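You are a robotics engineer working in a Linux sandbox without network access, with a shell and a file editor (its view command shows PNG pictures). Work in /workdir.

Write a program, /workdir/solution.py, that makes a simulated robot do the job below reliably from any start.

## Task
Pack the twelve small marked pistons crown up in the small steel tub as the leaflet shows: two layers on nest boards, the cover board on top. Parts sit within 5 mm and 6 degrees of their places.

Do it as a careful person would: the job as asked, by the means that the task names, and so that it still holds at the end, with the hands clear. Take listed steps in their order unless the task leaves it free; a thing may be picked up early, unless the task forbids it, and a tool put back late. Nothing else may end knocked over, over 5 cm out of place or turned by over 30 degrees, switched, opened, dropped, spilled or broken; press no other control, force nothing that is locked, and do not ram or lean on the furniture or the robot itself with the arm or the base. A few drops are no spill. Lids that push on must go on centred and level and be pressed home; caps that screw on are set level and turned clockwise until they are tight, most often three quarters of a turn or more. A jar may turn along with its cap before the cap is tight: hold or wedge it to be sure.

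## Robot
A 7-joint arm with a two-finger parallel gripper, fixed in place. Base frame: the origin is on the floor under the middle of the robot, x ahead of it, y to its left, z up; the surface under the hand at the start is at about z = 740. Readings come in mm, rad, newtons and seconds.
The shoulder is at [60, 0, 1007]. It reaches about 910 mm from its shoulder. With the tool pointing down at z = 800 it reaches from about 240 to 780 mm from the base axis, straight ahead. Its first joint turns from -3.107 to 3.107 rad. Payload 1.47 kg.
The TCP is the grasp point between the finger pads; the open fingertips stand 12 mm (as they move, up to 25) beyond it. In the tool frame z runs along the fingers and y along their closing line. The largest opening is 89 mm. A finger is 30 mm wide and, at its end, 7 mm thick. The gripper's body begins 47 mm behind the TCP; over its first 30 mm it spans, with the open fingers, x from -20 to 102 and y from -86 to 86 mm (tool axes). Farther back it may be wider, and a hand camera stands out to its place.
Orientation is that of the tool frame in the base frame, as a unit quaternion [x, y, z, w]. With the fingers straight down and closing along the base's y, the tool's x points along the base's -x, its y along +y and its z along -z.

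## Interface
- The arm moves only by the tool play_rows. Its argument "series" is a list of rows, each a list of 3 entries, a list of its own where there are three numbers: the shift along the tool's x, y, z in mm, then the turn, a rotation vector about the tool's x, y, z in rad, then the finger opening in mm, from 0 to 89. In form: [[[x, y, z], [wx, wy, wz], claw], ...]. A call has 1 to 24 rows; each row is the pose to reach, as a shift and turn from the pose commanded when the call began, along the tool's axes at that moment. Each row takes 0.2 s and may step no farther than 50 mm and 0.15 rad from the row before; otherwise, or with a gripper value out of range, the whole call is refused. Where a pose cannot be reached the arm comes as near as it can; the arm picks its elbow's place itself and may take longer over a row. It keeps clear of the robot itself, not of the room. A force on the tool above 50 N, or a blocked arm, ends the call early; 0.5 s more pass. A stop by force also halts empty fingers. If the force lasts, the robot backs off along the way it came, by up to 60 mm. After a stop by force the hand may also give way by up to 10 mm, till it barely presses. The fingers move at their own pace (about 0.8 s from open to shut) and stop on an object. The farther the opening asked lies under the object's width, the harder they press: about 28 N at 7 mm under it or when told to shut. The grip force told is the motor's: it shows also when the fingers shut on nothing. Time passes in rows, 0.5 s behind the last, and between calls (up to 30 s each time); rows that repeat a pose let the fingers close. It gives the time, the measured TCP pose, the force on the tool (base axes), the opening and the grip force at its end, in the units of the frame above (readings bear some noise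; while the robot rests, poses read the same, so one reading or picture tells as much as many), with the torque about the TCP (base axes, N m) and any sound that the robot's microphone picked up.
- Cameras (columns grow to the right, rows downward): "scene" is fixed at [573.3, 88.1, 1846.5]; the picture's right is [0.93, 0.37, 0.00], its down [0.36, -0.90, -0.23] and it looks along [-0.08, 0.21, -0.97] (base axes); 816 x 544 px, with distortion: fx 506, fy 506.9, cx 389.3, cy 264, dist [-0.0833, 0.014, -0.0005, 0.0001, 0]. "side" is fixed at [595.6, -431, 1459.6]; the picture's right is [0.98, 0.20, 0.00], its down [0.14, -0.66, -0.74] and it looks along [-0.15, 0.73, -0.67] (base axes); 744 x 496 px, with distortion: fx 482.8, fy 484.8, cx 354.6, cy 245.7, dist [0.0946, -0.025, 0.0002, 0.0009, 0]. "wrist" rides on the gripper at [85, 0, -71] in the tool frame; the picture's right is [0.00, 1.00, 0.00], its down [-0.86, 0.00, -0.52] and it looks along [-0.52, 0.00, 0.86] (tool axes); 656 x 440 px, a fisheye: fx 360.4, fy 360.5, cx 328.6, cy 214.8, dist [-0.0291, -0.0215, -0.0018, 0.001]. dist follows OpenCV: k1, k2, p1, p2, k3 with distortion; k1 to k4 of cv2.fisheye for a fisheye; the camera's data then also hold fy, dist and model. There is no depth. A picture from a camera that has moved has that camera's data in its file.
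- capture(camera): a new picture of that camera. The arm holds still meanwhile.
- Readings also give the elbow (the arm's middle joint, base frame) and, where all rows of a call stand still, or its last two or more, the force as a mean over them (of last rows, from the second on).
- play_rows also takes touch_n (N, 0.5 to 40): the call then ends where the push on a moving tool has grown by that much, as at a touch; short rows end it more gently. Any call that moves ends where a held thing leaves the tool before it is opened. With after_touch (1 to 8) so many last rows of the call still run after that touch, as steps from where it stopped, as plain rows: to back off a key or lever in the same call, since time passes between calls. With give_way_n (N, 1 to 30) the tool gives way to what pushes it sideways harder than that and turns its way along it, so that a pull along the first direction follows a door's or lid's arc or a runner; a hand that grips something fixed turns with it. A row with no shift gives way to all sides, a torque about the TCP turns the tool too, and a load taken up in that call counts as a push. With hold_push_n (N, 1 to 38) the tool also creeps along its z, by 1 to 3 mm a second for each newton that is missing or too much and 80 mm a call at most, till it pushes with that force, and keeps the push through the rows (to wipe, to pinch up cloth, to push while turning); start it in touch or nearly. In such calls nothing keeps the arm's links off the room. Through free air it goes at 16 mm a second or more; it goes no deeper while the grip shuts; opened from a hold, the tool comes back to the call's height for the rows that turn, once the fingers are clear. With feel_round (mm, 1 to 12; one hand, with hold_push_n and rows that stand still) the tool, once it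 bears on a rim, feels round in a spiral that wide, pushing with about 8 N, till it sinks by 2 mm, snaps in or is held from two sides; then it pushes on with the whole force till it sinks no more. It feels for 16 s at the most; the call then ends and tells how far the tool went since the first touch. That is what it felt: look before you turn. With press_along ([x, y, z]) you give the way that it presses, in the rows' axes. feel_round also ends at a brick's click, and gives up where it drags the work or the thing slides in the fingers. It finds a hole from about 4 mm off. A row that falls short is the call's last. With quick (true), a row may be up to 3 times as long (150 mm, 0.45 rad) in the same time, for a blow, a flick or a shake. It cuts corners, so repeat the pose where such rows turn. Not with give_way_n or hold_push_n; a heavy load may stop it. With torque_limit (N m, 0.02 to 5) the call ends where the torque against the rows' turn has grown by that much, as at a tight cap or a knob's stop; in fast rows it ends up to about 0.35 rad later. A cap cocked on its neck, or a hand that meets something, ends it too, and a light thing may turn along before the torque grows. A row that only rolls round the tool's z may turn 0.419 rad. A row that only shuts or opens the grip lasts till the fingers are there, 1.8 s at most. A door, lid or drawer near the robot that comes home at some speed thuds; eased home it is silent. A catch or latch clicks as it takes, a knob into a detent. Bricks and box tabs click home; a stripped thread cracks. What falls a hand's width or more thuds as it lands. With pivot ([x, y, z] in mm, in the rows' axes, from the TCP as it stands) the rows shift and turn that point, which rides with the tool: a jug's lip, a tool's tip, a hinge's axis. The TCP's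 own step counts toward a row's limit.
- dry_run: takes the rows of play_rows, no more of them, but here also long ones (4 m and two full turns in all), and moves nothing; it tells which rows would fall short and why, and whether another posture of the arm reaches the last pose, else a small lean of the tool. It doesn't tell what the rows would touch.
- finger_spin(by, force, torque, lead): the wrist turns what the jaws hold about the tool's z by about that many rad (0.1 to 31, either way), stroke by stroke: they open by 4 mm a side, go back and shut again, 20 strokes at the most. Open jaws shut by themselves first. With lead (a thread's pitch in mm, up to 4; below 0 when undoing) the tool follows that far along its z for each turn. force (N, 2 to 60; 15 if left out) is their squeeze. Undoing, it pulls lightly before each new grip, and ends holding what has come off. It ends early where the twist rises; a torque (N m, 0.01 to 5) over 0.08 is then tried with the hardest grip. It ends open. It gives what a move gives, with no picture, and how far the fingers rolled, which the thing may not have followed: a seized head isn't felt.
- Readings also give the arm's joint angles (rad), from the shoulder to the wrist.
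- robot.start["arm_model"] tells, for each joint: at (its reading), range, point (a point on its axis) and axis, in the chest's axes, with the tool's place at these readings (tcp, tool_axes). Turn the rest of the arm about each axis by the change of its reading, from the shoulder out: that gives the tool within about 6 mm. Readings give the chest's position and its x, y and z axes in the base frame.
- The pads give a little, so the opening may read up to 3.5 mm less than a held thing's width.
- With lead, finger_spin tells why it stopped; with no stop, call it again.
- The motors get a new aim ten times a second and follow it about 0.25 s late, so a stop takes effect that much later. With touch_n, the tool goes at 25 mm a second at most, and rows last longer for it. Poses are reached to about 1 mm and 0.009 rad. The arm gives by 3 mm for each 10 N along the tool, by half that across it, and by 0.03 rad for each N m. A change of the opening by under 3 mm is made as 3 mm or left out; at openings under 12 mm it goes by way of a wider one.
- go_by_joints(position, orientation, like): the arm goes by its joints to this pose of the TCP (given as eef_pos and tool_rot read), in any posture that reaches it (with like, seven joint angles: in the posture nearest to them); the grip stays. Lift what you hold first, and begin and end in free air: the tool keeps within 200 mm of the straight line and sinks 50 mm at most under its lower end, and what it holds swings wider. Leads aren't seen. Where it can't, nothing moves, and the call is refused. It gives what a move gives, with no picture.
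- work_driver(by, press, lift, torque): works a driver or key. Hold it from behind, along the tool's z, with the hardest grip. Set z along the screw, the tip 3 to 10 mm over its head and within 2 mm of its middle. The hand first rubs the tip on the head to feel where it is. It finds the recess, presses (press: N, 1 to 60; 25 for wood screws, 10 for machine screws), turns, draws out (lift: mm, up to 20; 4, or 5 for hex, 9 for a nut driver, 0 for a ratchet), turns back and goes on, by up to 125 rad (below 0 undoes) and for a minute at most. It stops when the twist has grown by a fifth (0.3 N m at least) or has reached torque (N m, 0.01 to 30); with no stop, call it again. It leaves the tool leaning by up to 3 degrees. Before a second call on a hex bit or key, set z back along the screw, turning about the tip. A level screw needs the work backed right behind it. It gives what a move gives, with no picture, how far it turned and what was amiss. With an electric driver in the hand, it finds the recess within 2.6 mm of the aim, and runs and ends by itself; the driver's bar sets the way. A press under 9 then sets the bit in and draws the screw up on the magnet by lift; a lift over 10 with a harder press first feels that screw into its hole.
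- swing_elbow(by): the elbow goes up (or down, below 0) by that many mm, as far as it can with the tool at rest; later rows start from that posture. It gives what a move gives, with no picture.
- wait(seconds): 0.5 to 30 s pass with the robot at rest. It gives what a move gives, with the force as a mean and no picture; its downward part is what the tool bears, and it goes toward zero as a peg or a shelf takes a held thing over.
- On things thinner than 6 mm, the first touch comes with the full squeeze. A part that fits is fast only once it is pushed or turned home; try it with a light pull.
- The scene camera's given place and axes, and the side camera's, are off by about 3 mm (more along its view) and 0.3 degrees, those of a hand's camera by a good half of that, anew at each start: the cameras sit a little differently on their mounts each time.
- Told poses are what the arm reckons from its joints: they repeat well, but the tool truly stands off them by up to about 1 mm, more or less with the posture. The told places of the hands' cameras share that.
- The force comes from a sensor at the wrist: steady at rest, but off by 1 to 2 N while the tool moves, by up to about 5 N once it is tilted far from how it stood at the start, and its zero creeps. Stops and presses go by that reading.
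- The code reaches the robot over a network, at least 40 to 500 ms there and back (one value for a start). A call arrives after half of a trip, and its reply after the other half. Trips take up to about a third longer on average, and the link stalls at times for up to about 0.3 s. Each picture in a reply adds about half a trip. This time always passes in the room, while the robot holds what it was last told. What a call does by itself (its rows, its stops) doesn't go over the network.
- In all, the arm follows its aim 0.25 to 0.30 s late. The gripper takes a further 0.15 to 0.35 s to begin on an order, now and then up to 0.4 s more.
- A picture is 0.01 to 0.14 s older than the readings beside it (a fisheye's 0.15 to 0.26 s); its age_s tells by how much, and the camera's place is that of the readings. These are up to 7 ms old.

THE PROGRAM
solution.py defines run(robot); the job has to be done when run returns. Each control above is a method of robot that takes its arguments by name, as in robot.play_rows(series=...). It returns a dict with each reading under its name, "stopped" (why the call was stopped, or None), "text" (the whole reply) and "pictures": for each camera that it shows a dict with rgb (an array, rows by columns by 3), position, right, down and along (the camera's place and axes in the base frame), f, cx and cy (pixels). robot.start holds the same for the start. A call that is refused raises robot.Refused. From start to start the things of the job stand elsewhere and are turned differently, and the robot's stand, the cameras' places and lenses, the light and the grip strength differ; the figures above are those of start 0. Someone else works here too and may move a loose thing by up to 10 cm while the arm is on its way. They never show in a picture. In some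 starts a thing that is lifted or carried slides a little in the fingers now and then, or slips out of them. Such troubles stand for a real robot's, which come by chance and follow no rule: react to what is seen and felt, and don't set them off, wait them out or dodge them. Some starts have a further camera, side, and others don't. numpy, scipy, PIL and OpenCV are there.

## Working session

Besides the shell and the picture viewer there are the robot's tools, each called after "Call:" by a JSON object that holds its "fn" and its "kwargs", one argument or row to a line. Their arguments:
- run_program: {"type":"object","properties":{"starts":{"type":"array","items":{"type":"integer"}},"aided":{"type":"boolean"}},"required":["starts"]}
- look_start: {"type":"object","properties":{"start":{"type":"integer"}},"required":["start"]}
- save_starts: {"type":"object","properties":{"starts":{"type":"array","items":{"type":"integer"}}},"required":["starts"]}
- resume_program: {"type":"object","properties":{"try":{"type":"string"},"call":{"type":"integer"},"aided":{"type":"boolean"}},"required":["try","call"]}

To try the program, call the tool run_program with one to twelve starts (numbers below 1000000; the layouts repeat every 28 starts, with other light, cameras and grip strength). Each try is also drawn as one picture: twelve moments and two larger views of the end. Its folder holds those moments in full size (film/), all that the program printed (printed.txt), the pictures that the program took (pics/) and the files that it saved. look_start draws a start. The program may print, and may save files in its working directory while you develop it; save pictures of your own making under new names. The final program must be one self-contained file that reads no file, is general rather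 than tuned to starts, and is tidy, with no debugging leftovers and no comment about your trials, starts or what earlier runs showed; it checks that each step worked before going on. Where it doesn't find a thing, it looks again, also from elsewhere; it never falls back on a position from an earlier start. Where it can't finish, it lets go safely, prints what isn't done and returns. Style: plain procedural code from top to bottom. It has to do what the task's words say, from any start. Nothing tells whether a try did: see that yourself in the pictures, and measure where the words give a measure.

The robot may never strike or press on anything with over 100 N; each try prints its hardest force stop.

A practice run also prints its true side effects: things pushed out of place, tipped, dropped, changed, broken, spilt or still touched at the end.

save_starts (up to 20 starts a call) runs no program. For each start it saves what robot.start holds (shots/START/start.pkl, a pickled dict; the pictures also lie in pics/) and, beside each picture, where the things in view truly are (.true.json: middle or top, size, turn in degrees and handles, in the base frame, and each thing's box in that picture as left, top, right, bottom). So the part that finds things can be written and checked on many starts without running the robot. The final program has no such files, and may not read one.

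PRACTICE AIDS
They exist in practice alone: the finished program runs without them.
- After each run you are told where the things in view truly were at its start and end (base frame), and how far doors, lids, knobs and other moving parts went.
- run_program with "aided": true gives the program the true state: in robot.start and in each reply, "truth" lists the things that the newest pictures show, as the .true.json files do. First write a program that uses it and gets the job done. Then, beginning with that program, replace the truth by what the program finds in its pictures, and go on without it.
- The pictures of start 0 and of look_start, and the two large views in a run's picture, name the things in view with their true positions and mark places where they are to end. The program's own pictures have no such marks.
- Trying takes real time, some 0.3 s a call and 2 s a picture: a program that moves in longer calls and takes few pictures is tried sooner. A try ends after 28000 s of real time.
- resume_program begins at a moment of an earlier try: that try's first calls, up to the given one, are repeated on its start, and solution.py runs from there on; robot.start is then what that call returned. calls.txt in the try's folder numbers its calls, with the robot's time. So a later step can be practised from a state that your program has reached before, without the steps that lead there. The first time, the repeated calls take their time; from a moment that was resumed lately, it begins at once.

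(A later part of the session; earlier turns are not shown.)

```bash
cd /workdir && cat dev/p6.py
```

```text
# ---------------------------------------------------------------- taking stock

def begin(robot):
    """Finds from the scene camera where the table is and brings the hand over it."""
    note(robot.start)
    camera = inverse(arm['tool']) @ prepare(robot.start['pictures']['wrist'])['pose']
    arm.update(camera=camera, mount=np.eye(4), opening=14.0, load=None)
    T, half = flat(*SHOULDER[:2], TABLE), (800, 800)
    green = mosaic([prepare(robot.start['pictures']['scene'])], T, half, 8.0, 'green')[0]
    places = grid(T, half, 8.0)[..., :2] - SHOULDER[:2]
    radius = np.linalg.norm(places, axis=-1)
    x, y = unit(places)[(green > 0.5) & (radius > 350) & (radius < 800)].sum(0)
    world['ahead'] = np.arctan2(y, x)
    go_home(robot)


def set_tub(pose):
    """Takes a new pose of the tub, keeping its label side, and moves what lies in it along."""
    if 'tub' in world:
        if abs(wrap(yaw_of(pose) - yaw_of(world['tub']))) > np.pi / 2:
            pose = pose @ flat(0, 0, 0, np.pi)
        for thing in world['stack'] + list(world['packed'].values()):
            thing['pose'] = pose @ inverse(world['tub']) @ thing['pose']
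    world['tub'] = pose


def wanted():
    """How many boards and pistons are not yet packed."""
    layers = len(world['stack'])
    return 3 - layers, 0 if layers == 3 else 12 - 6 * max(layers - 1, 0) - len(world['packed'])


def list_things(views):
    """Finds the tub and the loose boards and pistons in views of the table."""
    middle = polar(world['ahead'], 540, TABLE + RADIUS)
    tub, score = detect_tub(views, middle, 450)
    tub, share = refine(views, tub, tub_outlines, LEVEL)
    dbg(f'tub {score:.2f} {share:.2f}', end=' ')
    if score > 0.45:
        set_tub(flat(*tub[:2, 3], RIM, yaw_of(tub)))
    if 'tub' not in world:
        return
    map_table(views)
    outside = [without_tub(view) for view in views]
    world['boards'] = detect_boards(outside, middle, 620)
    world['pistons'] = [p for p in world['pistons'] if in_tub(p['pose'])]
    found = [detect_standing(view, flat(*view['pose'][:2, 3], TABLE + HEIGHT / 2), (390, 390)) for view in outside]
    for piston in sorted(sum(found, []), key=lambda p: -p['steepness']):
        if all(apart(piston['pose'], other['pose']) > 40 for other in world['pistons']):
            world['pistons'].append(piston)
    if len(world['pistons']) < wanted()[1]:
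        detect_fallen(outside, flat(*middle), (560, 560), wanted()[1] - len(world['pistons']))


def survey(robot, attempt):
    """Looks over the table, each time from other places and from more of them if something is missing."""
    arm['opening'] = 14.0
    views, aside, nearer = [], 0.05 * np.sin(2.0 * attempt), 25 * np.sin(1.3 * attempt)
    for places in SURVEYS:
        for side, radius, roll in places:
            views.append(look_down(robot, polar(world['ahead'] + side + aside, radius, 0), 1250, nearer, roll))
        list_things(views)
        if len(world['boards']) >= wanted()[0] and len(world['pistons']) >= wanted()[1]:
            break
    if 'tub' not in world:
        raise Trouble('the tub is not to be seen')
    dbg(f'{len(world["boards"])} loose boards and', ''.join(p['kind'][0] for p in world['pistons']), f'in {len(views)} views')
    return views


def calibrate(robot):
    """Measures how the wrist camera sits on the hand, with the cover board as a target."""
    covers = [board['pose'] for board in world['boards'] if board['kind'] == 'cover']
    if not covers:
        raise Trouble('the cover board is not to be seen')
    views = []
    for roll in (-2.1, 0.0, 2.1):
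        travel(robot, frame([*covers[0][:2, 3], CEILING + 26], aim(azimuth(covers[0][:3, 3]) + roll)))
        views.append(look(robot))
    mount, share = fit_mount(views, covers[0])
    if share < 0.6:
        raise Trouble('the cover board is not where it was')
    arm['mount'] = arm['mount'] @ mount
    world['calibrated'] = True


def find_label(robot, views):
    """Turns the tub's pose so that the wall with the label lies towards -v."""
    for attempt in range(3):
        front, back = label_contrast(views, world['tub'])
        if front or back:
            in_front = front > back if front and back else front > 1.4 if front else back < 1.4
            world['tub'] = world['tub'] @ flat(0, 0, 0, 0.0 if in_front else np.pi)
            world['labelled'] = True
            return
        places = carry(world['tub'], [[0, side * (230 + 30 * attempt), 0] for side in (1, -1)])
        views = [look_down(robot, min(places, key=lambda p: np.linalg.norm(p - SHOULDER)), 1200)]
    raise Trouble('the label of the tub is not to be seen')


def look_into_tub(robot):
    for _ in range(3):
        view = look_down(robot, world['tub'][:3, 3], 1140, 50)
        pose, share = refine([view], world['tub'], tub_outlines, LEVEL)
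        if share > 0.6 and apart(pose, world['tub']) < 20:
            set_tub(flat(*pose[:2, 3], RIM, yaw_of(pose)))
            return view
        set_tub(detect_tub([view], world['tub'][:3, 3], 280)[0])
    raise Trouble('the tub cannot be made out')


def wood_share(view, T, half):
    wood, seen = patch(view, T, half, 2.0, 'wood', 'seen')
    return (wood * seen).sum() / max(seen.sum(), 1.0)


def check_board(view):
    """Adds the next board to the stack if it lies in the tub as it should."""
    kind = 'cover' if len(world['stack']) == 2 else 'nest'
    place = board_place(kind)
    if wood_share(view, place, BOARD - 25) < 0.75:
        return
    pose, share = refine([view], place, BOARD_OUTLINES[kind], [3.0, 3.0, 4.0, 0.03, 0.03, 0.03])
    miss = np.abs(box_corners(pose, BOARD, 0, 0) - box_corners(place, BOARD, 0, 0)).max()
    dbg(f'{kind}: share {share:.2f} miss {miss:.1f}', np.round((inverse(place) @ pose)[:3, 3], 1))
    if share > 0.6 and miss < 5:
        world['stack'].append({'kind': kind, 'pose': flat(*pose[:3, 3], yaw_of(pose))})
        world['packed'] = {}


def check_pockets(view):
    """Sorts the pistons in the tub into packed and astray, and gives the pockets that are free."""
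    nest, rest = world['stack'][-1], copy_of(view)
    pistons = detect_standing(view, shifted(nest['pose'], (HEIGHT / 2 - POCKET_DEPTH + 2) * UP), TUB_INSIDE + 10)
    for piston in pistons:
        hide_piston(rest, piston['pose'])
    nest['pose'] = refine([rest], nest['pose'], nest_outlines, [2.0, 2.0, 0.01, 1e-6, 1e-6, 0.01], (4, 2, 2))[0]
    world['packed'], world['pistons'] = {}, [p for p in world['pistons'] if not in_tub(p['pose'])]
    notes = []
    for piston in pistons:
        misses = [piston['pose'][:3, 3] - piston_place(k)[:3, 3] for k in range(len(POCKETS))]
        pocket = int(np.argmin(np.linalg.norm(misses, axis=1)))
        notes.append((pocket, np.round(misses[pocket], 1).tolist()))
        if piston['kind'] == 'up' and np.hypot(*misses[pocket][:2]) < 3.5 and misses[pocket][2] < 4.0:
            world['packed'][pocket] = piston
        else:
            world['pistons'].append(dict(piston, kind='fallen'))
    dbg('   ', sorted(notes))
    return [k for k, centre in enumerate(POCKETS)
            if k not in world['packed'] and wood_share(rest, nest['pose'] @ flat(*centre, 0), (20, 20)) > 0.8]


def inspect_tub(robot):
    """Looks what lies in the tub, and gives the free pockets."""
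    view = look_into_tub(robot)
    if len(world['stack']) < 3 and len(world['packed']) == (6 if world['stack'] else 0):
        check_board(view)
    if len(world['stack']) not in (1, 2):
        return []
    free = check_pockets(view)
    if len(world['pistons']) < wanted()[1]:
        views = [view] + [look_down(robot, carry(world['tub'], [u, 0, 0]), 1110, 50) for u in (80, -80)]
        detect_fallen(views, shifted(world['stack'][-1]['pose'], 35 * UP), TUB_INSIDE + 20, wanted()[1] - len(world['pistons']))
    return free


# ---------------------------------------------------------------- handling

def forget(key, thing):
    world[key] = [other for other in world[key] if other is not thing]


def take(robot, thing, tool, width, doubt=0.0):
    """Comes down on a thing with the fingers open and grasps it."""
    come_down(robot, tool, 50)
    if feel_down(robot, tool, 5.0, 5) > 3:
        raise Trouble('the fingers met something on their way down')
    grasp(robot, thing, inverse(arm['tool']) @ thing['pose'], width, doubt)


def pull_tub(robot, by):
    """Takes the tub by its near wall and draws it towards the robot."""
    walls = [world['tub'] @ flat(0, 0, 0, k * np.pi / 2) @ flat(0, TUB_INSIDE[1 - k % 2] + 4, 0) for k in range(4)]
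    wall = min(walls, key=lambda T: np.linalg.norm(T[:3, 3] - SHOULDER))
    tool = best_tool(any_yaw(wall, 180), grip_of(0.0, (0.0, 4.0)), 30.0, blocks()[:1])[1]
    if tool is None:
        raise Trouble('the wall of the tub is out of reach')
    arm['opening'] = 30.0
    travel(robot, tool)
    if feel_down(robot, tool, 5.0, 5) > 3:
        raise Trouble('the fingers met something at the wall of the tub')
    set_fingers(robot, 0)
    feel_down(robot, shifted(arm['tool'], by), 4.0, 30)
    set_fingers(robot, 30)
    set_tub(shifted(world['tub'], (arm['tool'][:3, 3] - tool[:3, 3]) * [1, 1, 0]))


def draw_board(robot, board):
    """Hooks a fingertip into a pocket of a far board and draws it nearer."""
    tool, way = plan_draw(board)
    if tool is None:
        raise Trouble('a board lies out of reach')
    arm['opening'] = 0.0
    travel(robot, tool)
    come_down(robot, tool, 50)
    if feel_down(robot, tool, 5.0, 5) > 3:
        raise Trouble('the fingertip met something above the pocket')
    feel_down(robot, shifted(tool, way), 5.0, 20)
    moved = (arm['tool'][:3, 3] - tool[:3, 3]) @ unit(way) - (np.linalg.norm(way) - DRAW)
    board['pose'] = shifted(board['pose'], max(moved, 0) * unit(way))
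    glide(robot, [shifted(arm['tool'], -6 * unit(way))])


def measure_board_in_hand(robot):
    view, load = look(robot), arm['load']
    pose, share = refine([view], view['tool'] @ load['grip'], BOARD_OUTLINES[load['thing']['kind']],
                         [3.0, 3.0, 3.0, 0.04, 0.04, 0.03], (14, 8, 4, 2, 2))
    grip = inverse(view['tool']) @ pose
    d = inverse(load['grip']) @ grip
    dbg(f'  in hand {share:.2f}', np.round(d[:3, 3], 1), np.round(np.degrees(Rotation.from_matrix(d[:3, :3]).as_rotvec()), 1))
    if share < 0.5:
        raise Trouble('the board cannot be made out in the hand')
    load['grip'] = grip
    return pose


def pack_board(robot):
    """Lays the next board in the tub."""
    kind = 'cover' if len(world['stack']) == 2 else 'nest'
    boards = [board for board in world['boards'] if board['kind'] == kind]
    if not boards:
        raise Trouble(f'no {kind} board is to be seen')
    board = min(boards, key=lambda b: (plan_board(b)[0], np.linalg.norm(b['pose'][:3, 3] - SHOULDER)))
    arm['opening'] = 26.0
    view = look_down(robot, board['pose'][:3, 3], 1060, 40)
    view = without_tub(view)
    near = [b for b in detect_boards([view], board['pose'][:3, 3], 230) if b['kind'] == kind]
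    pose = min((b['pose'] for b in near), key=lambda T: apart(T, board['pose']), default=board['pose'])
    pose, share = refine([view], pose, BOARD_OUTLINES[kind], LEVEL, (10, 6, 3, 2, 2))
    if share < 0.6 or apart(pose, board['pose']) > 30:
        raise Trouble(f'the {kind} board is not where it was')
    board['pose'] = pose
    cost, grip, width, goal = plan_board(board)
    if cost == np.inf:
        dbg('draw')
        return draw_board(robot, board)
    place = goal @ grip
    dbg(f'{kind}: lean {np.degrees(lean_of(goal)):.0f} width {width} share {share:.2f}')
    arm['opening'] = float(width + 20)
    take(robot, board, pose @ inverse(grip), width)
    travel(robot, goal)
    measure_board_in_hand(robot)
    goal = place @ inverse(arm['load']['grip'])
    come_down(robot, goal, RIM + 8 + THICKNESS[kind] - place[2, 3])
    feel_down(robot, shifted(goal, 5 * UP), 5.0, 6)
    left = feel_down(robot, shifted(goal, -2 * UP), 1.2, 3)
    pose = measure_board_in_hand(robot)
    miss = np.abs(box_corners(pose, BOARD, 0, 0) - box_corners(place, BOARD, 0, 0))[:, 2].max()
    dbg(f'  left {left:.1f} miss {miss:.1f}')
    if miss > 5:
        raise Trouble(f'the {kind} board did not go down into the tub')
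    release(robot, 10)
    forget('boards', board)


def take_piston(robot, piston, grip, wish):
    """Looks at a standing piston from close by and grasps it, with the hand twisted as wished if there is room."""
    arm['opening'] = PICK
    tool = pick_tool(piston, grip, wish)[1]
    travel(robot, viewing(tool, piston['pose'][:3, 3] + 30 * UP))
    view = look(robot)
    near = [p for p in detect_standing(view, piston['pose'], (45, 45)) if apart(p['pose'], piston['pose']) < 8]
    if not near or near[0]['kind'] != piston['kind']:
        raise Trouble('a piston is not where it was')
    middle = near[0]['pose'][:3, 3]
    piston['pose'] = flat(*middle, heading_of(tool))
    take(robot, piston, piston['pose'] @ inverse(grip), 2 * RADIUS)


def examine(robot, piston):
    """Looks at a fallen piston from close by and from both sides, to learn how it lies or stands."""
    middle = piston['pose'][:3, 3]
    side = unit(np.cross(UP, middle - SHOULDER))
    views = [look_down(robot, middle + step * side, 1110, 50) for step in (70, -70, 0)]
    forget('pistons', piston)
    pose, quality = fit_fallen(views, middle)
    dbg('examine', np.round(pose[:3, 3]), np.round(pose[:3, 2], 2), round(float(quality), 2))
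    if quality < 0.6:
        raise Trouble('a fallen piston is not where it was')
    piston['pose'] = pose
    if pose[2, 2] > 0.97 and not in_tub(pose):
        for standing in detect_standing(views[-1], flat(*pose[:3, 3]), (45, 45)):
            if apart(standing['pose'], pose) < 8:
                piston.update(standing)
    world['pistons'].append(piston)


def take_fallen(robot, piston):
    """Grasps a fallen piston. Tells whether it lies level in the hand with its axis across the fingers' closing line."""
    _, tool, opening = plan_fallen(piston)
    if tool is None:
        raise Trouble('there is no room to take a fallen piston')
    arm['opening'], pose = float(opening), piston['pose']
    level = flat(*pose[:2, 3], pose[2, 3] - resting_height(pose[:3, 2]) + HEIGHT / 2, heading_of(tool))
    piston['pose'] = level
    dbg(f'  take fallen lean {np.degrees(lean_of(tool)):.0f} opening {opening:.0f}')
    travel(robot, tool)
    take(robot, piston, tool, 2 * RADIUS, 6.0)
    return abs(pose[:3, 2] @ level[:3, 0]) > 0.97 and abs(pose[2, 2]) < 0.15


def carry_low(robot, goal):
    """Keeps the held piston low, where a fall does no harm, for as much of the way as is free. Tells if that is all."""
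    poses = [] if in_tub(arm['tool'] @ arm['load']['grip']) else plan_low_carry(goal)
    if poses:
        glide(robot, poses)
    return bool(poses) and stride(poses[-1], frame([*goal[:2, 3], poses[-1][2, 3]], goal[:3, :3])) < 0.01


def aim_at_pocket(robot, pocket, tool):
    """Measures the held piston and the pocket in one picture, and gives the tool's pose with the piston seated."""
    nest, load = world['stack'][-1], arm['load']
    travel(robot, viewing(tool, carry(nest['pose'], [*POCKETS[pocket], 0])))
    view = look(robot)
    pose, share = refine([view], view['tool'] @ load['grip'], upright_outlines,
                         [3.0, 1.0, 5.0, 0.005, 0.05, 1e-6], (14, 8, 4, 2, 2))
    d = inverse(view['tool'] @ load['grip']) @ pose
    if share < 0.5:
        raise Trouble('the piston cannot be made out in the hand')
    load['grip'] = inverse(view['tool']) @ pose
    for T in [pose] + [piston['pose'] for piston in world['packed'].values()]:
        hide_piston(view, T)
    free = [centre for k, centre in enumerate(POCKETS) if k not in world['packed']]
    board = refine([view], nest['pose'], pocket_outlines(free), [3.0, 3.0, 0.01, 1e-6, 1e-6, 0.01], (6, 3, 2))[0]
    board, seen = refine([view], board, pocket_outlines([POCKETS[pocket]]), [1.0, 1.0, 0.01, 1e-6, 1e-6, 1e-6], (2, 2))
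    if seen < 0.55 or wood_share(view, board @ flat(*POCKETS[pocket], 0), (20, 20)) < 0.9:
        raise Trouble('the pocket is not where it was')
    dbg(f'  hand {share:.2f}', np.round(d[:3, 3], 1), np.round(np.degrees(Rotation.from_matrix(d[:3, :3]).as_rotvec()), 1),
          f'pocket {seen:.2f}', np.round((board - nest['pose'])[:2, 3], 1), end=' ')
    nest['pose'] = board
    place = flat(*piston_place(pocket)[:3, 3], heading_of(tool))
    return place @ inverse(load['grip'])


def pack_piston(robot, pocket, piston, grip, tool):
    """Sets an upright piston in a pocket."""
    dbg(f'pocket {pocket} lean {np.degrees(lean_of(tool)):.0f} tw {np.degrees(twist(tool)):.0f}', end='')
    take_piston(robot, piston, grip, twist(tool))
    carry_low(robot, tool)
    seated = aim_at_pocket(robot, pocket, tool)
    come_down(robot, seated, HEIGHT + 8)
    if feel_down(robot, shifted(seated, (POCKET_DEPTH + 4) * UP), 5.0, 5) > 5:
        raise Trouble('the piston met something above its pocket')
    left = feel_down(robot, shifted(seated, DROP * UP), 1.0, 3)
    dbg(f'left {left:.1f}', np.round((arm['tool'] - seated)[:2, 3], 1), end=' ')
    if left > 1.3:
        down = arm['tool'][:3, :3].T @ -UP
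        reply = play(robot, [arm['tool']] * 2, hold_push_n=8, feel_round=3, press_along=down.tolist())
        dbg('FEEL', reply['stopped'], np.round((arm['tool'] - seated)[:3, 3], 1), end=' ')
        check_hold()
        if arm['tool'][2, 3] - seated[2, 3] > 2.0:
            raise Trouble('the piston did not go into its pocket')
    dbg()
    release(robot, RELEASE - 2 * RADIUS)
    forget('pistons', piston)


def set_down(robot, goal):
    """Lowers the load from a little above the goal until it stands."""
    if feel_down(robot, shifted(goal, 5 * UP), 5.0, 5) < 2:
        feel_down(robot, shifted(goal, -4 * UP), 1.2, 3)


def pitch(robot, place, first, last, lifts):
    """Leans the hand from one angle to another about the middle of a piston."""
    leans = np.linspace(first, last, int(abs(last - first) / 0.12) + 2)
    tools = [shifted(place, lifts * UP) @ inverse(middle_grip(lean)) for lean in leans]
    glide(robot, tools[:1] + tools)


def quarter_turn(robot, place, lean, lying):
    """With the fingers open round a piston at the place, tips it over by a quarter turn."""
    before, after = (shifted(place, (RADIUS - HEIGHT / 2) * k * UP) for k in (lying, not lying))
    pitch(robot, before, lean, TURN_FROM, 0)
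    grasp(robot, {'kind': 'fallen'}, middle_grip(TURN_FROM), 2 * RADIUS)
    pitch(robot, place, TURN_FROM, TURN_FROM + np.pi / 2, 20)
    set_down(robot, after @ inverse(middle_grip(TURN_FROM + np.pi / 2)))
    release(robot, 12)


def prepare_piston(robot):
    """Brings a piston that cannot be packed as it is to a free place and, if there is room, stands it up there."""
    piston, place, turnable = plan_move()
    dbg('prepare', piston['kind'], np.round(piston['pose'][:2, 3]), np.round(place[:2, 3]), turnable, round(np.degrees(wrap(yaw_of(place) - azimuth(place[:3, 3])))))
    if piston['kind'] == 'fallen':
        examine(robot, piston)
        if piston['kind'] != 'fallen':
            return
        quarters = int(take_fallen(robot, piston))
    else:
        take_piston(robot, piston, easiest_grip(piston), wrap(yaw_of(place) - azimuth(place[:3, 3])))
        quarters = 2 * (piston['kind'] == 'down')
    grip = arm['load']['grip']
    goal = place @ inverse(grip) if turnable else best_tool(any_yaw(place), grip, PICK, blocks(piston))[1]
    if goal is None:
        raise Trouble('there is no room to set a piston down')
    if carry_low(robot, goal):
        glide(robot, [shifted(goal, HOVER * UP)])
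    else:
        travel(robot, goal)
        come_down(robot, goal, 30)
    set_down(robot, goal)
    release(robot, 12)
    piston['pose'] = flat(*place[:3, 3])
    if turnable and quarters:
        quarter_turn(robot, place, lean_of(goal), quarters == 1)
    if turnable and quarters == 2:
        quarter_turn(robot, place, TURN_FROM + np.pi / 2, True)
        piston['kind'] = 'up'


def let_go(robot):
    """Puts back what the hand holds, opens it and lifts it clear."""
    load = arm['load']
    try:
        if load and arm['width'] > load['width'] - 3:
            if apart(arm['tool'], load['origin']) > 10:
                travel(robot, load['origin'])
                come_down(robot, load['origin'], 50)
            set_down(robot, load['origin'])
    except (Trouble, robot.Refused) as trouble:
        print('While putting back:', trouble)
    arm['load'] = None
    set_fingers(robot, min(arm['width'] + 7, 89))
    rise = max(raised(arm['tool'])[2, 3], 960.0) - arm['tool'][2, 3]
    play(robot, line_to(arm['tool'], eased(shifted(arm['tool'], min(rise, 30) * UP))) + plumb(arm['tool'], min(rise, 30), rise))


# ---------------------------------------------------------------- the job

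def next_step(robot):
    """Looks into the tub and does the next step of the leaflet."""
    arm['opening'] = max(arm['opening'], RELEASE) if world['stack'] else 89.0
    free = inspect_tub(robot)
    if len(world['stack']) == 3:
        return
    if len(world['stack']) < 2 and ('settled' not in world or apart(world['settled'], world['tub']) > 25):
        by = plan_pull()
        if by.any():
            dbg('pull', by)
            pull_tub(robot, by)
        world['settled'] = world['tub']
        if by.any():
            return
    if any(in_the_way(piston) for piston in world['pistons']):
        return prepare_piston(robot)
    if not world['stack'] or len(world['packed']) == 6:
        return pack_board(robot)
    plan = plan_piston(free)
    if plan:
        return pack_piston(robot, *plan)
    return prepare_piston(robot)


def run(robot):
    begin(robot)
    troubles, in_vain, least, unsure = 0, 0, np.inf, True
    log = []
    while wanted()[0] and in_vain < 14:
        try:
            if unsure:
                if troubles:
                    go_home(robot)
                views = survey(robot, troubles)
                if not world.get('labelled'):
                    find_label(robot, views)
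                if not world.get('calibrated'):
                    calibrate(robot)
                unsure = False
            next_step(robot)
        except (Trouble, robot.Refused) as trouble:
            dbg('\nTrouble:', arm['time'], trouble)
            log.append(str(trouble).replace('a move was stopped: stopped in', '')[:34])
            troubles, in_vain, unsure = troubles + 1, in_vain + 1, True
            let_go(robot)
        in_vain = 0 if sum(wanted()) < least else in_vain + 1
        least = min(least, sum(wanted()))
    print('end', wanted(), log)
```

Call:
{"fn": "run_program", "kwargs": {
  "starts": [40,41,42,43,44,45]
}}

```text
start 40: the program ran to its end; ended at 847 s after 357 calls; force stops 0; side effects: none; picture: runs/017_start40/film.png
truly, at the start (base frame, mm): 
truly, at the end (base frame, mm): small steel tub middle [632.0, -249.0, 794.0], turned -92.0 degrees; nest board middle [632.0, -250.0, 762.0], turned 89.0 degrees; small marked piston middle [673.0, -250.0, 770.0], turned -61.0 degrees; small marked piston middle [591.0, -249.0, 770.0], turned -30.0 degrees; small marked piston middle [676.0, -169.0, 819.0], turned -22.0 degrees; small marked piston middle [589.0, -331.0, 819.0], turned -129.0 degrees; small marked piston middle [595.0, -167.0, 819.0], turned -22.0 degrees; small marked piston middle [673.0, -332.0, 819.0], turned -130.0 degrees; nest board middle [633.0, -249.0, 811.0], turned 89.0 degrees; small marked piston middle [670.0, -333.0, 770.0], turned 34.0 degrees; small marked piston middle [593.0, -248.0, 819.0], turned -104.0 degrees; small marked piston middle [674.0, -168.0, 770.0], turned 128.0 degrees; small marked piston middle [589.0, -332.0, 770.0], turned 21.0 degrees;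 small marked piston middle [674.0, -250.0, 819.0], turned 156.0 degrees; small marked piston middle [592.0, -169.0, 770.0], turned -31.0 degrees; cover board middle [632.0, -250.0, 856.0], turned -92.0 degrees
end (0, 0) ['the fingers met something on their']

start 41: the program ran to its end; ended at 1179 s after 467 calls; force stops 0; side effects: none; picture: runs/017_start41/film.png
truly, at the start (base frame, mm): 
truly, at the end (base frame, mm): small steel tub middle [647.0, 357.0, 794.0], turned -45.0 degrees; nest board middle [648.0, 359.0, 762.0], turned 135.0 degrees; small marked piston middle [676.0, 272.0, 770.0], turned -59.0 degrees; small marked piston middle [618.0, 330.0, 770.0], turned -24.0 degrees; small marked piston middle [620.0, 447.0, 819.0], turned 21.0 degrees; small marked piston middle [678.0, 273.0, 819.0], turned -61.0 degrees; small marked piston middle [562.0, 389.0, 819.0], turned 129.0 degrees; small marked piston middle [734.0, 330.0, 819.0], turned -123.0 degrees; nest board middle [648.0, 359.0, 811.0], turned -45.0 degrees; small marked piston middle [735.0, 330.0, 770.0], turned 14.0 degrees; small marked piston middle [621.0, 328.0, 819.0], turned -51.0 degrees; small marked piston middle [620.0, 446.0, 770.0], turned -174.0 degrees; small marked piston middle [676.0, 388.0, 770.0], turned 78.0 degrees; small marked piston middle [677.0, 389.0, 819.0], turned -170.0 degrees; small marked piston middle [560.0, 388.0, 770.0], turned -58.0 degrees; cover board middle [647.0, 359.0, 856.0], turned -45.0 degrees
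end (0, 0) ['it found no way there; nothing mov', 'the piston cannot be made out in t', 'the piston did not go into its poc', ' row 5: the held thing left the to', ' row 5: the held thing left the to']

start 42: the program ran to its end; ended at 849 s after 359 calls; force stops 0; side effects: none; picture: runs/017_start42/film.png
truly, at the start (base frame, mm): small steel tub middle [637.0, 407.0, 794.0], turned -46.0 degrees; nest board middle [443.0, 658.0, 758.0], turned -11.0 degrees; small marked piston middle [257.0, 562.0, 763.0], turned -42.0 degrees; small marked piston middle [318.0, 502.0, 763.0], turned -34.0 degrees; small marked piston middle [389.0, 433.0, 763.0], turned 78.0 degrees; small marked piston middle [194.0, 488.0, 763.0], turned 93.0 degrees; small marked piston middle [221.0, 402.0, 763.0], turned 139.0 degrees; small marked piston middle [308.0, 367.0, 763.0], turned -160.0 degrees; nest board middle [847.0, 264.0, 758.0], turned 43.0 degrees; small marked piston middle [686.0, 180.0, 763.0], turned 37.0 degrees; small marked piston middle [738.0, 80.0, 763.0], turned 102.0 degrees; small marked piston middle [854.0, 64.0, 763.0], turned 124.0 degrees; small marked piston middle [610.0, 96.0, 763.0], turned 57.0 degrees; small marked piston middle [650.0, -8.0, 763.0], turned -133.0 degrees; small marked piston middle [779.0, -5.0, 763.0], turned 109.0 degrees; cover board middle [460.0, 248.0, 754.0], turned -46.0 degrees
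truly, at the end (base frame, mm): small steel tub middle [629.0, 401.0, 794.0], turned -46.0 degrees; nest board middle [626.0, 401.0, 811.0], turned -46.0 degrees; small marked piston middle [653.0, 313.0, 770.0], turned -88.0 degrees; small marked piston middle [597.0, 374.0, 770.0], turned -65.0 degrees; small marked piston middle [597.0, 489.0, 819.0], turned 48.0 degrees; small marked piston middle [654.0, 314.0, 819.0], turned 5.0 degrees; small marked piston middle [539.0, 433.0, 819.0], turned 108.0 degrees; small marked piston middle [713.0, 372.0, 819.0], turned -115.0 degrees; nest board middle [626.0, 401.0, 762.0], turned -46.0 degrees; small marked piston middle [712.0, 370.0, 770.0], turned 7.0 degrees; small marked piston middle [596.0, 373.0, 819.0], turned -70.0 degrees; small marked piston middle [597.0, 489.0, 770.0], turned 170.0 degrees; small marked piston middle [654.0, 430.0, 770.0], turned 85.0 degrees; small marked piston middle [656.0, 430.0, 819.0], turned -129.0 degrees; small marked piston middle [540.0, 432.0, 770.0], turned -147.0 degrees; cover board middle [629.0, 401.0, 856.0], turned -46.0 degrees
end (0, 0) ['a piston is not where it was']

start 43: the program ran to its end; ended at 1137 s after 404 calls; force stops 0; side effects: none; picture: runs/017_start43/film.png
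truly, at the start (base frame, mm): 
truly, at the end (base frame, mm): small steel tub middle [686.0, 254.0, 794.0], turned -24.0 degrees; nest board middle [688.0, 252.0, 762.0], turned 156.0 degrees; small marked piston middle [703.0, 289.0, 770.0], turned -78.0 degrees; small marked piston middle [628.0, 328.0, 819.0], turned -21.0 degrees; small marked piston middle [671.0, 215.0, 770.0], turned -176.0 degrees; small marked piston middle [746.0, 187.0, 819.0], turned -4.0 degrees; small marked piston middle [596.0, 253.0, 819.0], turned 71.0 degrees; small marked piston middle [778.0, 262.0, 819.0], turned -128.0 degrees; nest board middle [687.0, 256.0, 811.0], turned 156.0 degrees; small marked piston middle [780.0, 257.0, 770.0], turned 109.0 degrees; small marked piston middle [670.0, 220.0, 819.0], turned -73.0 degrees; small marked piston middle [629.0, 322.0, 770.0], turned 5.0 degrees; small marked piston middle [746.0, 183.0, 770.0], turned -16.0 degrees; small marked piston middle [704.0, 295.0, 819.0], turned 154.0 degrees; small marked piston middle [595.0, 246.0, 770.0], turned 151.0 degrees; cover board middle [687.0, 254.0, 856.0], turned -23.0 degrees
end (0, 0) ['the fingers shut to 40.5 mm instea', 'the piston did not go into its poc']

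start 44: the program ran to its end; ended at 959 s after 399 calls; force stops 0; side effects: none; picture: runs/017_start44/film.png
truly, at the start (base frame, mm): 
truly, at the end (base frame, mm): small steel tub middle [549.0, 504.0, 794.0], turned 150.0 degrees; nest board middle [551.0, 503.0, 811.0], turned -30.0 degrees; small marked piston middle [643.0, 497.0, 770.0], turned -140.0 degrees; small marked piston middle [461.0, 510.0, 770.0], turned -9.0 degrees; small marked piston middle [573.0, 539.0, 770.0], turned 33.0 degrees; small marked piston middle [532.0, 469.0, 819.0], turned 60.0 degrees; small marked piston middle [602.0, 427.0, 819.0], turned -68.0 degrees; small marked piston middle [461.0, 508.0, 819.0], turned -115.0 degrees; nest board middle [551.0, 504.0, 762.0], turned -31.0 degrees; small marked piston middle [529.0, 467.0, 770.0], turned 148.0 degrees; small marked piston middle [572.0, 540.0, 819.0], turned -84.0 degrees; small marked piston middle [601.0, 428.0, 770.0], turned -155.0 degrees; small marked piston middle [643.0, 497.0, 819.0], turned -44.0 degrees; small marked piston middle [502.0, 579.0, 819.0], turned -72.0 degrees; small marked piston middle [501.0, 579.0, 770.0], turned 100.0 degrees; cover board middle [550.0, 503.0, 856.0], turned 150.0 degrees
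end (0, 0) ['the fingers shut to 40.0 mm instea', 'the fingers shut to 40.0 mm instea']

start 45: the program ran to its end; ended at 825 s after 341 calls; force stops 0; side effects: none; picture: runs/017_start45/film.png
truly, at the start (base frame, mm): 
truly, at the end (base frame, mm): small steel tub middle [601.0, 286.0, 794.0], turned -48.0 degrees; nest board middle [602.0, 286.0, 762.0], turned 131.0 degrees; small marked piston middle [626.0, 198.0, 770.0], turned -45.0 degrees; small marked piston middle [578.0, 376.0, 819.0], turned -16.0 degrees; small marked piston middle [571.0, 259.0, 770.0], turned 33.0 degrees; small marked piston middle [625.0, 198.0, 819.0], turned 10.0 degrees; small marked piston middle [516.0, 320.0, 819.0], turned 125.0 degrees; small marked piston middle [688.0, 252.0, 819.0], turned -160.0 degrees; nest board middle [602.0, 287.0, 811.0], turned -48.0 degrees; small marked piston middle [687.0, 253.0, 770.0], turned -9.0 degrees; small marked piston middle [572.0, 259.0, 819.0], turned -99.0 degrees; small marked piston middle [580.0, 375.0, 770.0], turned 150.0 degrees; small marked piston middle [633.0, 314.0, 770.0], turned -101.0 degrees; small marked piston middle [631.0, 315.0, 819.0], turned -138.0 degrees; small marked piston middle [518.0, 320.0, 770.0], turned -74.0 degrees; cover board middle [601.0, 286.0, 856.0], turned -48.0 degrees
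end (0, 0) []
```

```bash
cd /workdir && ls runs/017_start43 | grep -v state_ && for s in 40 41 43 44; do echo "=== $s"; cut -c1-190 runs/017_start$s/log.txt | grep -v '^    \[' ; done
```

```text
calls.txt
film
film.png
log.txt
pics
printed.txt
solution.py
trace.txt
=== 40
tub 0.90 0.78 3 loose boards and dduuuuuuduud in 5 views
nest: lean 0 width 6.0 share 1.00
  in hand 0.77 [-0.1  0.2 -0.5] [-0.3 -0.2  0. ]
  in hand 0.81 [-0.1  0.  -0.3] [ 0.  -0.  -0.1]
  left 3.2 miss 1.3
nest: share 0.99 miss 2.5 [-1.5 -0.6  1.3]
pocket 0 lean 24 tw 59
Trouble: 119.1 the fingers met something on their way down
tub 0.81 0.98 2 loose boards and udduuuduuuud in 5 views
pocket 0 lean 24 tw 59  hand 0.78 [ 0.   0.1 -0.9] [-0.1  0.1 -0. ] pocket 0.95 [-0.2  0.1] left 0.0 [0.3 0.8] 
pocket 1 lean -16 tw -29  hand 0.64 [-0.6 -0.7 -0.2] [-0.1  0.9 -0. ] pocket 0.95 [0.1 0.2] left 4.2 [ 0.2 -0.4] FEEL stopped in row 2: it sank and bears again, or is held from two sides; th
pocket 2 lean 32 tw -18  hand 0.80 [ 1.   0.6 -1.1] [ 0.1 -0.4 -0. ] pocket 0.97 [-0.5 -0.9] left -0.0 [0.  0.6] 
pocket 3 lean 24 tw -105  hand 0.70 [ 0.8 -0.7  0.8] [-0.3  0.  -0. ] pocket 0.97 [ 1.  -1.7] left -0.2 [-0.3 -0.4] 
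pocket 4 lean 0 tw 21  hand 0.84 [-0.4 -0.3  0.3] [-0.2  0.4  0. ] pocket 1.00 [ 0.4 -0.5] left -0.6 [0.2 0.5] 
pocket 5 lean 0 tw 9  hand 0.79 [-0.9 -0.1  0.5] [-0.2  0.6  0. ] pocket 1.00 [-0.  -0.2] left 0.0 [ 0.1 -0.6] 
nest: lean 24 width 30.0 share 1.00
  in hand 0.73 [-0.2 -0.8 -0.7] [-0.2  0.1 -0. ]
  in hand 0.72 [ 0.   0.  -0.1] [ 0. -0. -0.]
  left 2.9 miss 1.0
nest: share 0.97 miss 1.8 [-0.8 -0.3  0.7]
pocket 0 lean 0 tw -31  hand 0.88 [-0.5 -1.1  0.8] [0.  0.6 0. ] pocket 0.90 [0.9 1.8] left 0.0 [ 0.  -0.2] 
pocket 1 lean -10 tw -29  hand 0.73 [-0.6 -0.1  1.3] [-0.2  0.9  0. ] pocket 0.93 [0.2 0.7] left -0.6 [-0.1  0.3] 
prepare down [366. -70.] [452. -80.] True 90
pocket 2 lean 0 tw -18  hand 0.88 [ 0.3 -0.1  0.2] [0.1 0.5 0. ] pocket 1.00 [ 0.2 -1.4] left 0.7 [0.5 0.6] 
prepare down [392. 114.] [455.  63.] True 65
pocket 3 lean 0 tw -15  hand 0.92 [-0.1 -0.6  0.5] [0.  0.5 0. ] pocket 0.97 [ 0.4 -0.6] left 4.1 [1. 0.] FEEL stopped in row 2: it sank and bears again, or is held from two sides; the comma
prepare down [ 363. -529.] [ 380. -459.] True 115
pocket 4 lean 0 tw 6  hand 0.91 [-0.8 -0.7  0.1] [-0.2  0.5 -0. ] pocket 1.00 [ 1.  -0.2] left -0.7 [0.1 0.1] 
prepare down [ 459. -523.] [ 459. -526.] True 90
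pocket 5 lean 0 tw 9  hand 0.79 [-0.3 -0.5  0.3] [-0.3  0.6  0. ] pocket 1.00 [-0.5 -0.2] left -0.4 [-0.   0.2] 
cover: lean 0 width 6.0 share 1.00
  in hand 1.00 [-0.  -0.3 -0.5] [-0.2 -0.1 -0.1]
  in hand 1.00 [-0.  -0.1  0.1] [-0.1  0.  -0. ]
  left 0.9 miss 1.4
cover: share 1.00 miss 1.3 [-0.  -0.6 -1. ]
=== 41
tub 0.90 0.98 3 loose boards and dududuuuuuud in 5 views

Trouble: 34.0 it found no way there; nothing moved
tub 0.89 0.91 3 loose boards and duududuuuduu in 5 views
nest: lean 16 width 6.0 share 0.99
  in hand 0.80 [ 0.3 -0.2 -0.5] [-0.3  0.1  0.2]
  in hand 0.82 [-0.1 -0.1 -0.2] [ 0.1  0.  -0.2]
  left 3.1 miss 1.3
nest: share 0.98 miss 2.4 [-0.9  1.   0.8]
pocket 0 lean 24 tw 51  hand 0.75 [ 0.4  0.1 -0.8] [-0.2  0.2 -0. ] pocket 1.00 [0.2 0.3] left -1.6 [-0.   0.4] 
pocket 1 lean -16 tw -37
Trouble: 195.5 the piston cannot be made out in the hand
tub 0.82 0.99 2 loose boards and ddduuuuuuud in 5 views
pocket 1 lean -16 tw -37  hand 0.74 [-0.3 -1.4 -0.2] [-0.1  2.1  0. ] pocket 1.00 [0.  0.1] left 4.5 [-0.2  0.2] FEEL stopped in row 2: it sank and bears again, or is held from two sides; th
Trouble: 288.4 the piston did not go into its pocket
tub 0.82 0.99 2 loose boards and duuduuuudud in 5 views
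pocket 1 lean -16 tw -38
Trouble: 367.6 a move was stopped: stopped in row 5: the held thing left the tool; the commanded pose is now the measured one
tub 0.80 0.99 2 loose boards and uduududuudu in 5 views
pocket 1 lean -16 tw -37
Trouble: 430.5 a move was stopped: stopped in row 5: the held thing left the tool; the commanded pose is now the measured one
tub 0.82 0.99 2 loose boards and ddduuuuuuud in 5 views
pocket 1 lean -16 tw -37  hand 0.75 [ 0.4 -0.9 -0.1] [0.  1.6 0. ] pocket 1.00 [-0.7 -0. ] left 4.2 [0.2 0.3] FEEL stopped in row 2: it sank and bears again, or is held from two sides; the c
pocket 2 lean 24 tw -27  hand 0.69 [-0.1 -0.8 -2.1] [ 0.  0. -0.] pocket 0.93 [ 1.2 -2.2] left 0.5 [0.2 0.1] 
pocket 3 lean -16 tw 65  hand 0.62 [-0.7 -1.   0.4] [0.2 1.4 0. ] pocket 0.97 [ 0.8 -0.8] left 3.6 [0.  0.5] FEEL stopped in row 2: it sank and bears again, or is held from two sides; the co
pocket 4 lean 5 tw 13  hand 0.81 [-0.8 -1.   0.3] [ 0.   0.7 -0. ] pocket 1.00 [ 0.4 -0. ] left 4.1 [-0.   0.1] FEEL stopped in row 2: it sank and bears again, or is held from two sides; the
pocket 5 lean 0 tw 15  hand 0.83 [-0.2 -1.1  0.4] [ 0.2  0.7 -0. ] pocket 1.00 [ 0.  -0.1] left 4.2 [-0.1  0.5] FEEL stopped in row 2: it sank and bears again, or is held from two sides; the
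draw
nest: lean 40 width 6.0 share 1.00
  in hand 0.88 [-3.6  1.3  1.2] [ 0.6 13.1 -0.3]
  in hand 0.86 [ 0.   0.1 -0.2] [ 0.4  0.  -0. ]
  left 2.3 miss 0.9
nest: share 0.97 miss 1.5 [-0.5  0.7  0.8]
pocket 0 lean 5 tw 51  hand 0.88 [ 0.3 -0.9  0.1] [ 0.1  0.7 -0. ] pocket 1.00 [0.5 1.5] left -0.6 [-0.6 -0.3] 
pocket 1 lean 0 tw -38  hand 0.82 [-0.6 -1.7  0.4] [-0.   0.7  0. ] pocket 0.88 [-0.2  0.4] left 0.3 [0.3 0.1] 
prepare down [341. 312.] [385. 353.] True -90
pocket 2 lean 10 tw -26  hand 0.86 [-0.8 -0.9  0.4] [ 0.1  0.6 -0. ] pocket 0.62 [ 0.8 -0.9] left 3.2 [ 0.5 -0.2] FEEL stopped in row 2: it sank and bears again, or is held from two sides; t
prepare down [215. 435.] [284. 447.] True 65
pocket 3 lean 0 tw -24  hand 0.89 [-1.1 -1.3  0.4] [0.  0.8 0. ] pocket 0.95 [ 0.5 -1.4] left 0.1 [-0.2 -0.4] 
prepare down [673. -32.] [637.  62.] True 90
pocket 4 lean 5 tw 13  hand 0.83 [-1.2 -1.1 -0.1] [ 0.   0.7 -0. ] pocket 1.00 [ 0.7 -0.2] left 0.4 [-0.1 -0. ] 
prepare down [738.  55.] [719.  44.] True 90
pocket 5 lean 0 tw -0  hand 0.82 [-0.6 -1.   0.6] [0.4 0.8 0. ] pocket 1.00 [-0.  -0.3] left 3.1 [0.2 0.5] FEEL stopped in row 2: it sank and bears again, or is held from two sides; the comm
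cover: lean 0 width 6.0 share 1.00
  in hand 1.00 [ 0.  -0.2 -0.5] [-0.1  0.1  0.3]
  in hand 1.00 [-0.   0.5  0.2] [0.4 0.  0. ]
  left 4.6 miss 4.3
cover: share 1.00 miss 1.5 [-0.8  0.7 -0.9]
=== 43
tub 0.68 0.79 3 loose boards and uduuudduuuud in 5 views
nest: lean 0 width 6.0 share 0.99
  in hand 0.82 [ 0.7 -1.  -0.8] [ 0.1 -0.1  0.1]
  in hand 0.93 [-0.4  0.  -0.6] [-0.   0.2 -0. ]
  left 2.7 miss 0.6
nest: share 0.96 miss 2.1 [-0.3  0.8  0.6]
pocket 0 lean 24 tw 82  hand 0.74 [-0.5 -0.5 -0.7] [ 0.1  0.1 -0. ] pocket 0.78 [-0.   0.2] left 0.1 [-0.1  0.4] 
pocket 1 lean -16 tw -4  hand 0.59 [-0.7 -0.5 -0.3] [-0.  1. -0.] pocket 1.00 [-0.4  0.3] left 4.3 [ 0.9 -0.2] FEEL stopped in row 2: it sank and bears again, or is held from two sides; the 
pocket 2 lean 32 tw 2
Trouble: 230.4 the fingers shut to 40.5 mm instead of 52.0 mm
tub 0.82 0.95 2 loose boards and uuudduduud in 5 views
pocket 2 lean 32 tw 2  hand 0.83 [-0.4 -0.8 -1.5] [0.1 1.9 0. ] pocket 1.00 [ 0.8 -0.5] left 2.6 [0.1 0.4] FEEL stopped in row 2: it sank and bears again, or is held from two sides; the comm
pocket 3 lean 24 tw -84  hand 0.71 [-0.2 -1.7  1. ] [ 0.2  0.3 -0. ] pocket 1.00 [0.6 0.1] left 0.3 [-0.3  0.7] 
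pocket 4 lean 0 tw 27  hand 0.79 [-0.3 -2.1  0.6] [ 0.1  0.6 -0. ] pocket 1.00 [0.2 0.7] left 4.4 [1.1 0.6] FEEL stopped in row 2: it sank and bears again, or is held from two sides; the com
pocket 5 lean 0 tw 32  hand 0.80 [-0.6 -1.  -0. ] [-0.1  0.7 -0. ] pocket 0.93 [ 0.1 -0.6] left 0.6 [-0.1 -0.3] 
draw
nest: lean 40 width 6.0 share 0.99
  in hand 0.85 [-0.2 -0.8 -0.2] [-0.2  0.5  0.1]
  in hand 0.93 [ 0.  -0.1 -0.5] [-0.  -0.2 -0.2]
  left 2.2 miss 1.0
nest: share 0.96 miss 2.3 [-0.9  0.  -0.4]
pocket 0 lean 0 tw -9  hand 0.85 [-0.8 -0.6  0.1] [0.  0.7 0. ] pocket 0.88 [-0.3  1. ] left 0.4 [-0.  -0.2] 
pocket 1 lean -5 tw -4  hand 0.77 [-1.2 -1.2  0.2] [0.2 0.8 0. ] pocket 0.93 [-0.7  0.2] left 4.4 [0.6 0.2] FEEL stopped in row 2: it sank and bears again, or is held from two sides; the com
Trouble: 592.1 the piston did not go into its pocket
tub 0.76 0.97 1 loose boards and dddud in 5 views
pocket 1 lean -5 tw -4  hand 0.75 [-0.6 -1.   1.8] [0.1 0.9 0. ] pocket 0.97 [-0.7  0.2] left -0.0 [0.1 0. ] 
prepare down [295. 223.] [354. 271.] True 90
pocket 2 lean 10 tw 1  hand 0.87 [-1.3 -1.3 -0.5] [ 0.1  0.6 -0. ] pocket 0.90 [ 1.  -0.3] left -0.4 [-0.2  1. ] 
prepare down [190. 360.] [253. 350.] True 90
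pocket 3 lean 0 tw 6  hand 0.80 [-0.5 -1.5  0.9] [ 0.1  0.8 -0. ] pocket 0.95 [ 0.9 -0.9] left -0.5 [-0.2  0.6] 
prepare down [ 718. -116.] [657. -56.] True 90
pocket 4 lean 0 tw 42  hand 0.88 [-1.1 -0.3 -0.1] [0.3 0.7 0. ] pocket 1.00 [0.7 0.5] left 0.2 [0.2 0.2] 
prepare down [758. -50.] [719. -36.] True 90
pocket 5 lean 0 tw 47  hand 0.75 [-0.7 -0.9  0.3] [0.1 0.9 0. ] pocket 1.00 [ 0.1 -0.5] left 0.9 [-0.2 -0.2] 
cover: lean 0 width 6.0 share 1.00
  in hand 1.00 [ 0.  -0.7 -0.6] [-0.5  0.1 -0. ]
  in hand 1.00 [ 0.  -0.2  0.2] [-0.1 -0.   0. ]
  left 0.8 miss 0.9
cover: share 1.00 miss 1.6 [ 0.7 -0.4 -1.1]
=== 44
tub 0.75 0.87 3 loose boards and uduuuudduuud in 5 views
pull [-17.38711335 -17.96352664   0.        ]
nest: lean 24 width 6.0 share 1.00
  in hand 0.85 [ 0.5 -0.9 -7.1] [-0.4 -0.2 -0.1]
  in hand 0.93 [-0.  -0.1 -0.4] [ 0.1 -0.2 -0.1]
  left 2.4 miss 1.0
nest: share 0.98 miss 1.0 [-0.3 -0.8  0.3]
pocket 0 lean -10 tw 66
Trouble: 130.9 the fingers shut to 40.0 mm instead of 52.0 mm
tub 0.79 0.95 2 loose boards and duuuduuuudud in 5 views
pocket 0 lean -10 tw 66  hand 0.74 [-1.2 -0.2  1. ] [0.1 0.7 0. ] pocket 0.90 [ 1.3 -1.4] left 0.4 [-0.4  0.5] 
pocket 1 lean 24 tw -26  hand 0.73 [-1.3 -0.1 -2.5] [0.2 1.2 0. ] pocket 0.85 [0.5 0.6] left 3.8 [1.2 0.9] FEEL stopped in row 2: it sank and bears again, or is held from two sides; the comm
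pocket 2 lean -16 tw -37  hand 0.74 [-1.7 -0.7 -0.1] [-0.1  1.4 -0. ] pocket 1.00 [-0.9 -0.2] left 1.0 [-0.6 -0.2] 
pocket 3 lean 24 tw 52  hand 0.76 [-0.5  0.2 -2. ] [ 0.2 -0.5 -0. ] pocket 1.00 [-0.2  0.3] left -0.2 [-0.6 -0.5] 
pocket 4 lean 0 tw 15  hand 0.83 [-1.  -0.5 -0.4] [0.2 0.7 0. ] pocket 1.00 [ 0.3 -0.6] left 3.9 [0.3 0.4] FEEL stopped in row 2: it sank and bears again, or is held from two sides; the comm
pocket 5 lean 10 tw 13  hand 0.77 [ 0.   0.7 -1.1] [0.1 0.2 0. ] pocket 1.00 [ 0.8 -1. ] left -0.3 [0.4 0.3] 
nest: lean 32 width 6.0 share 0.99
  in hand 0.80 [ 0.1  0.1 -1.3] [-0.2 -0.3  0.1]
  in hand 0.88 [ 0.   0.1 -0.4] [ 0.  -0.1 -0.1]
  left 1.5 miss 1.4
nest: share 0.99 miss 1.5 [-1.3  0.1 -0.6]
pocket 0 lean 0 tw -23  hand 0.94 [-0.7  0.  -0.2] [0.2 0.6 0. ] pocket 0.97 [ 0.8 -1.4] left -0.4 [-0.4  1.1] 
pocket 1 lean 16 tw -26  hand 0.72 [ 0.4 -0.1  0.4] [0.  2.6 0. ] pocket 0.80 [ 1.4 -0.3] left 0.5 [-0.  -0.8] 
prepare down [213. 434.] [272. 475.] True 65
pocket 2 lean 0 tw -36  hand 0.87 [-1.2 -0.5 -0.6] [0.2 0.9 0. ] pocket 0.95 [-1.  -0.2] left 4.3 [0.4 0.3] FEEL stopped in row 2: it sank and bears again, or is held from two sides; the com
prepare down [583.  73.] [594.  81.] True -45
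pocket 3 lean 5 tw -38  hand 0.93 [-0.2  0.  -0.2] [-0.1 -0.  -0. ] pocket 0.80 [ 0.1 -0. ] left -0.2 [-0.1  0.5] 
prepare down [ 91. 559.] [161. 551.] True 90

Trouble: 708.9 the fingers shut to 40.0 mm instead of 52.0 mm
tub 0.77 0.97 1 loose boards and dd in 5 views
prepare down [112. 562.] [139. 554.] True 90
pocket 4 lean 0 tw 15  hand 0.84 [-1.1  0.  -0.3] [ 0.1  1.2 -0. ] pocket 1.00 [-0.1 -0.9] left -0.7 [-0.6 -0.6] 
prepare down [656. 160.] [658. 165.] True 65
pocket 5 lean 10 tw 14  hand 0.75 [-0.8  0.1 -0.7] [0.1 0.4 0. ] pocket 0.95 [ 0.4 -0.8] left 0.5 [0.4 0.1] 
cover: lean 0 width 6.0 share 1.00
  in hand 1.00 [-0.   0.4 -0.3] [0.3 0.1 0.1]
  in hand 1.00 [-0.   0.1  0.2] [0.  0.  0.1]
  left 0.5 miss 2.0
cover: share 1.00 miss 1.6 [-0.7  1.  -1.1]
```

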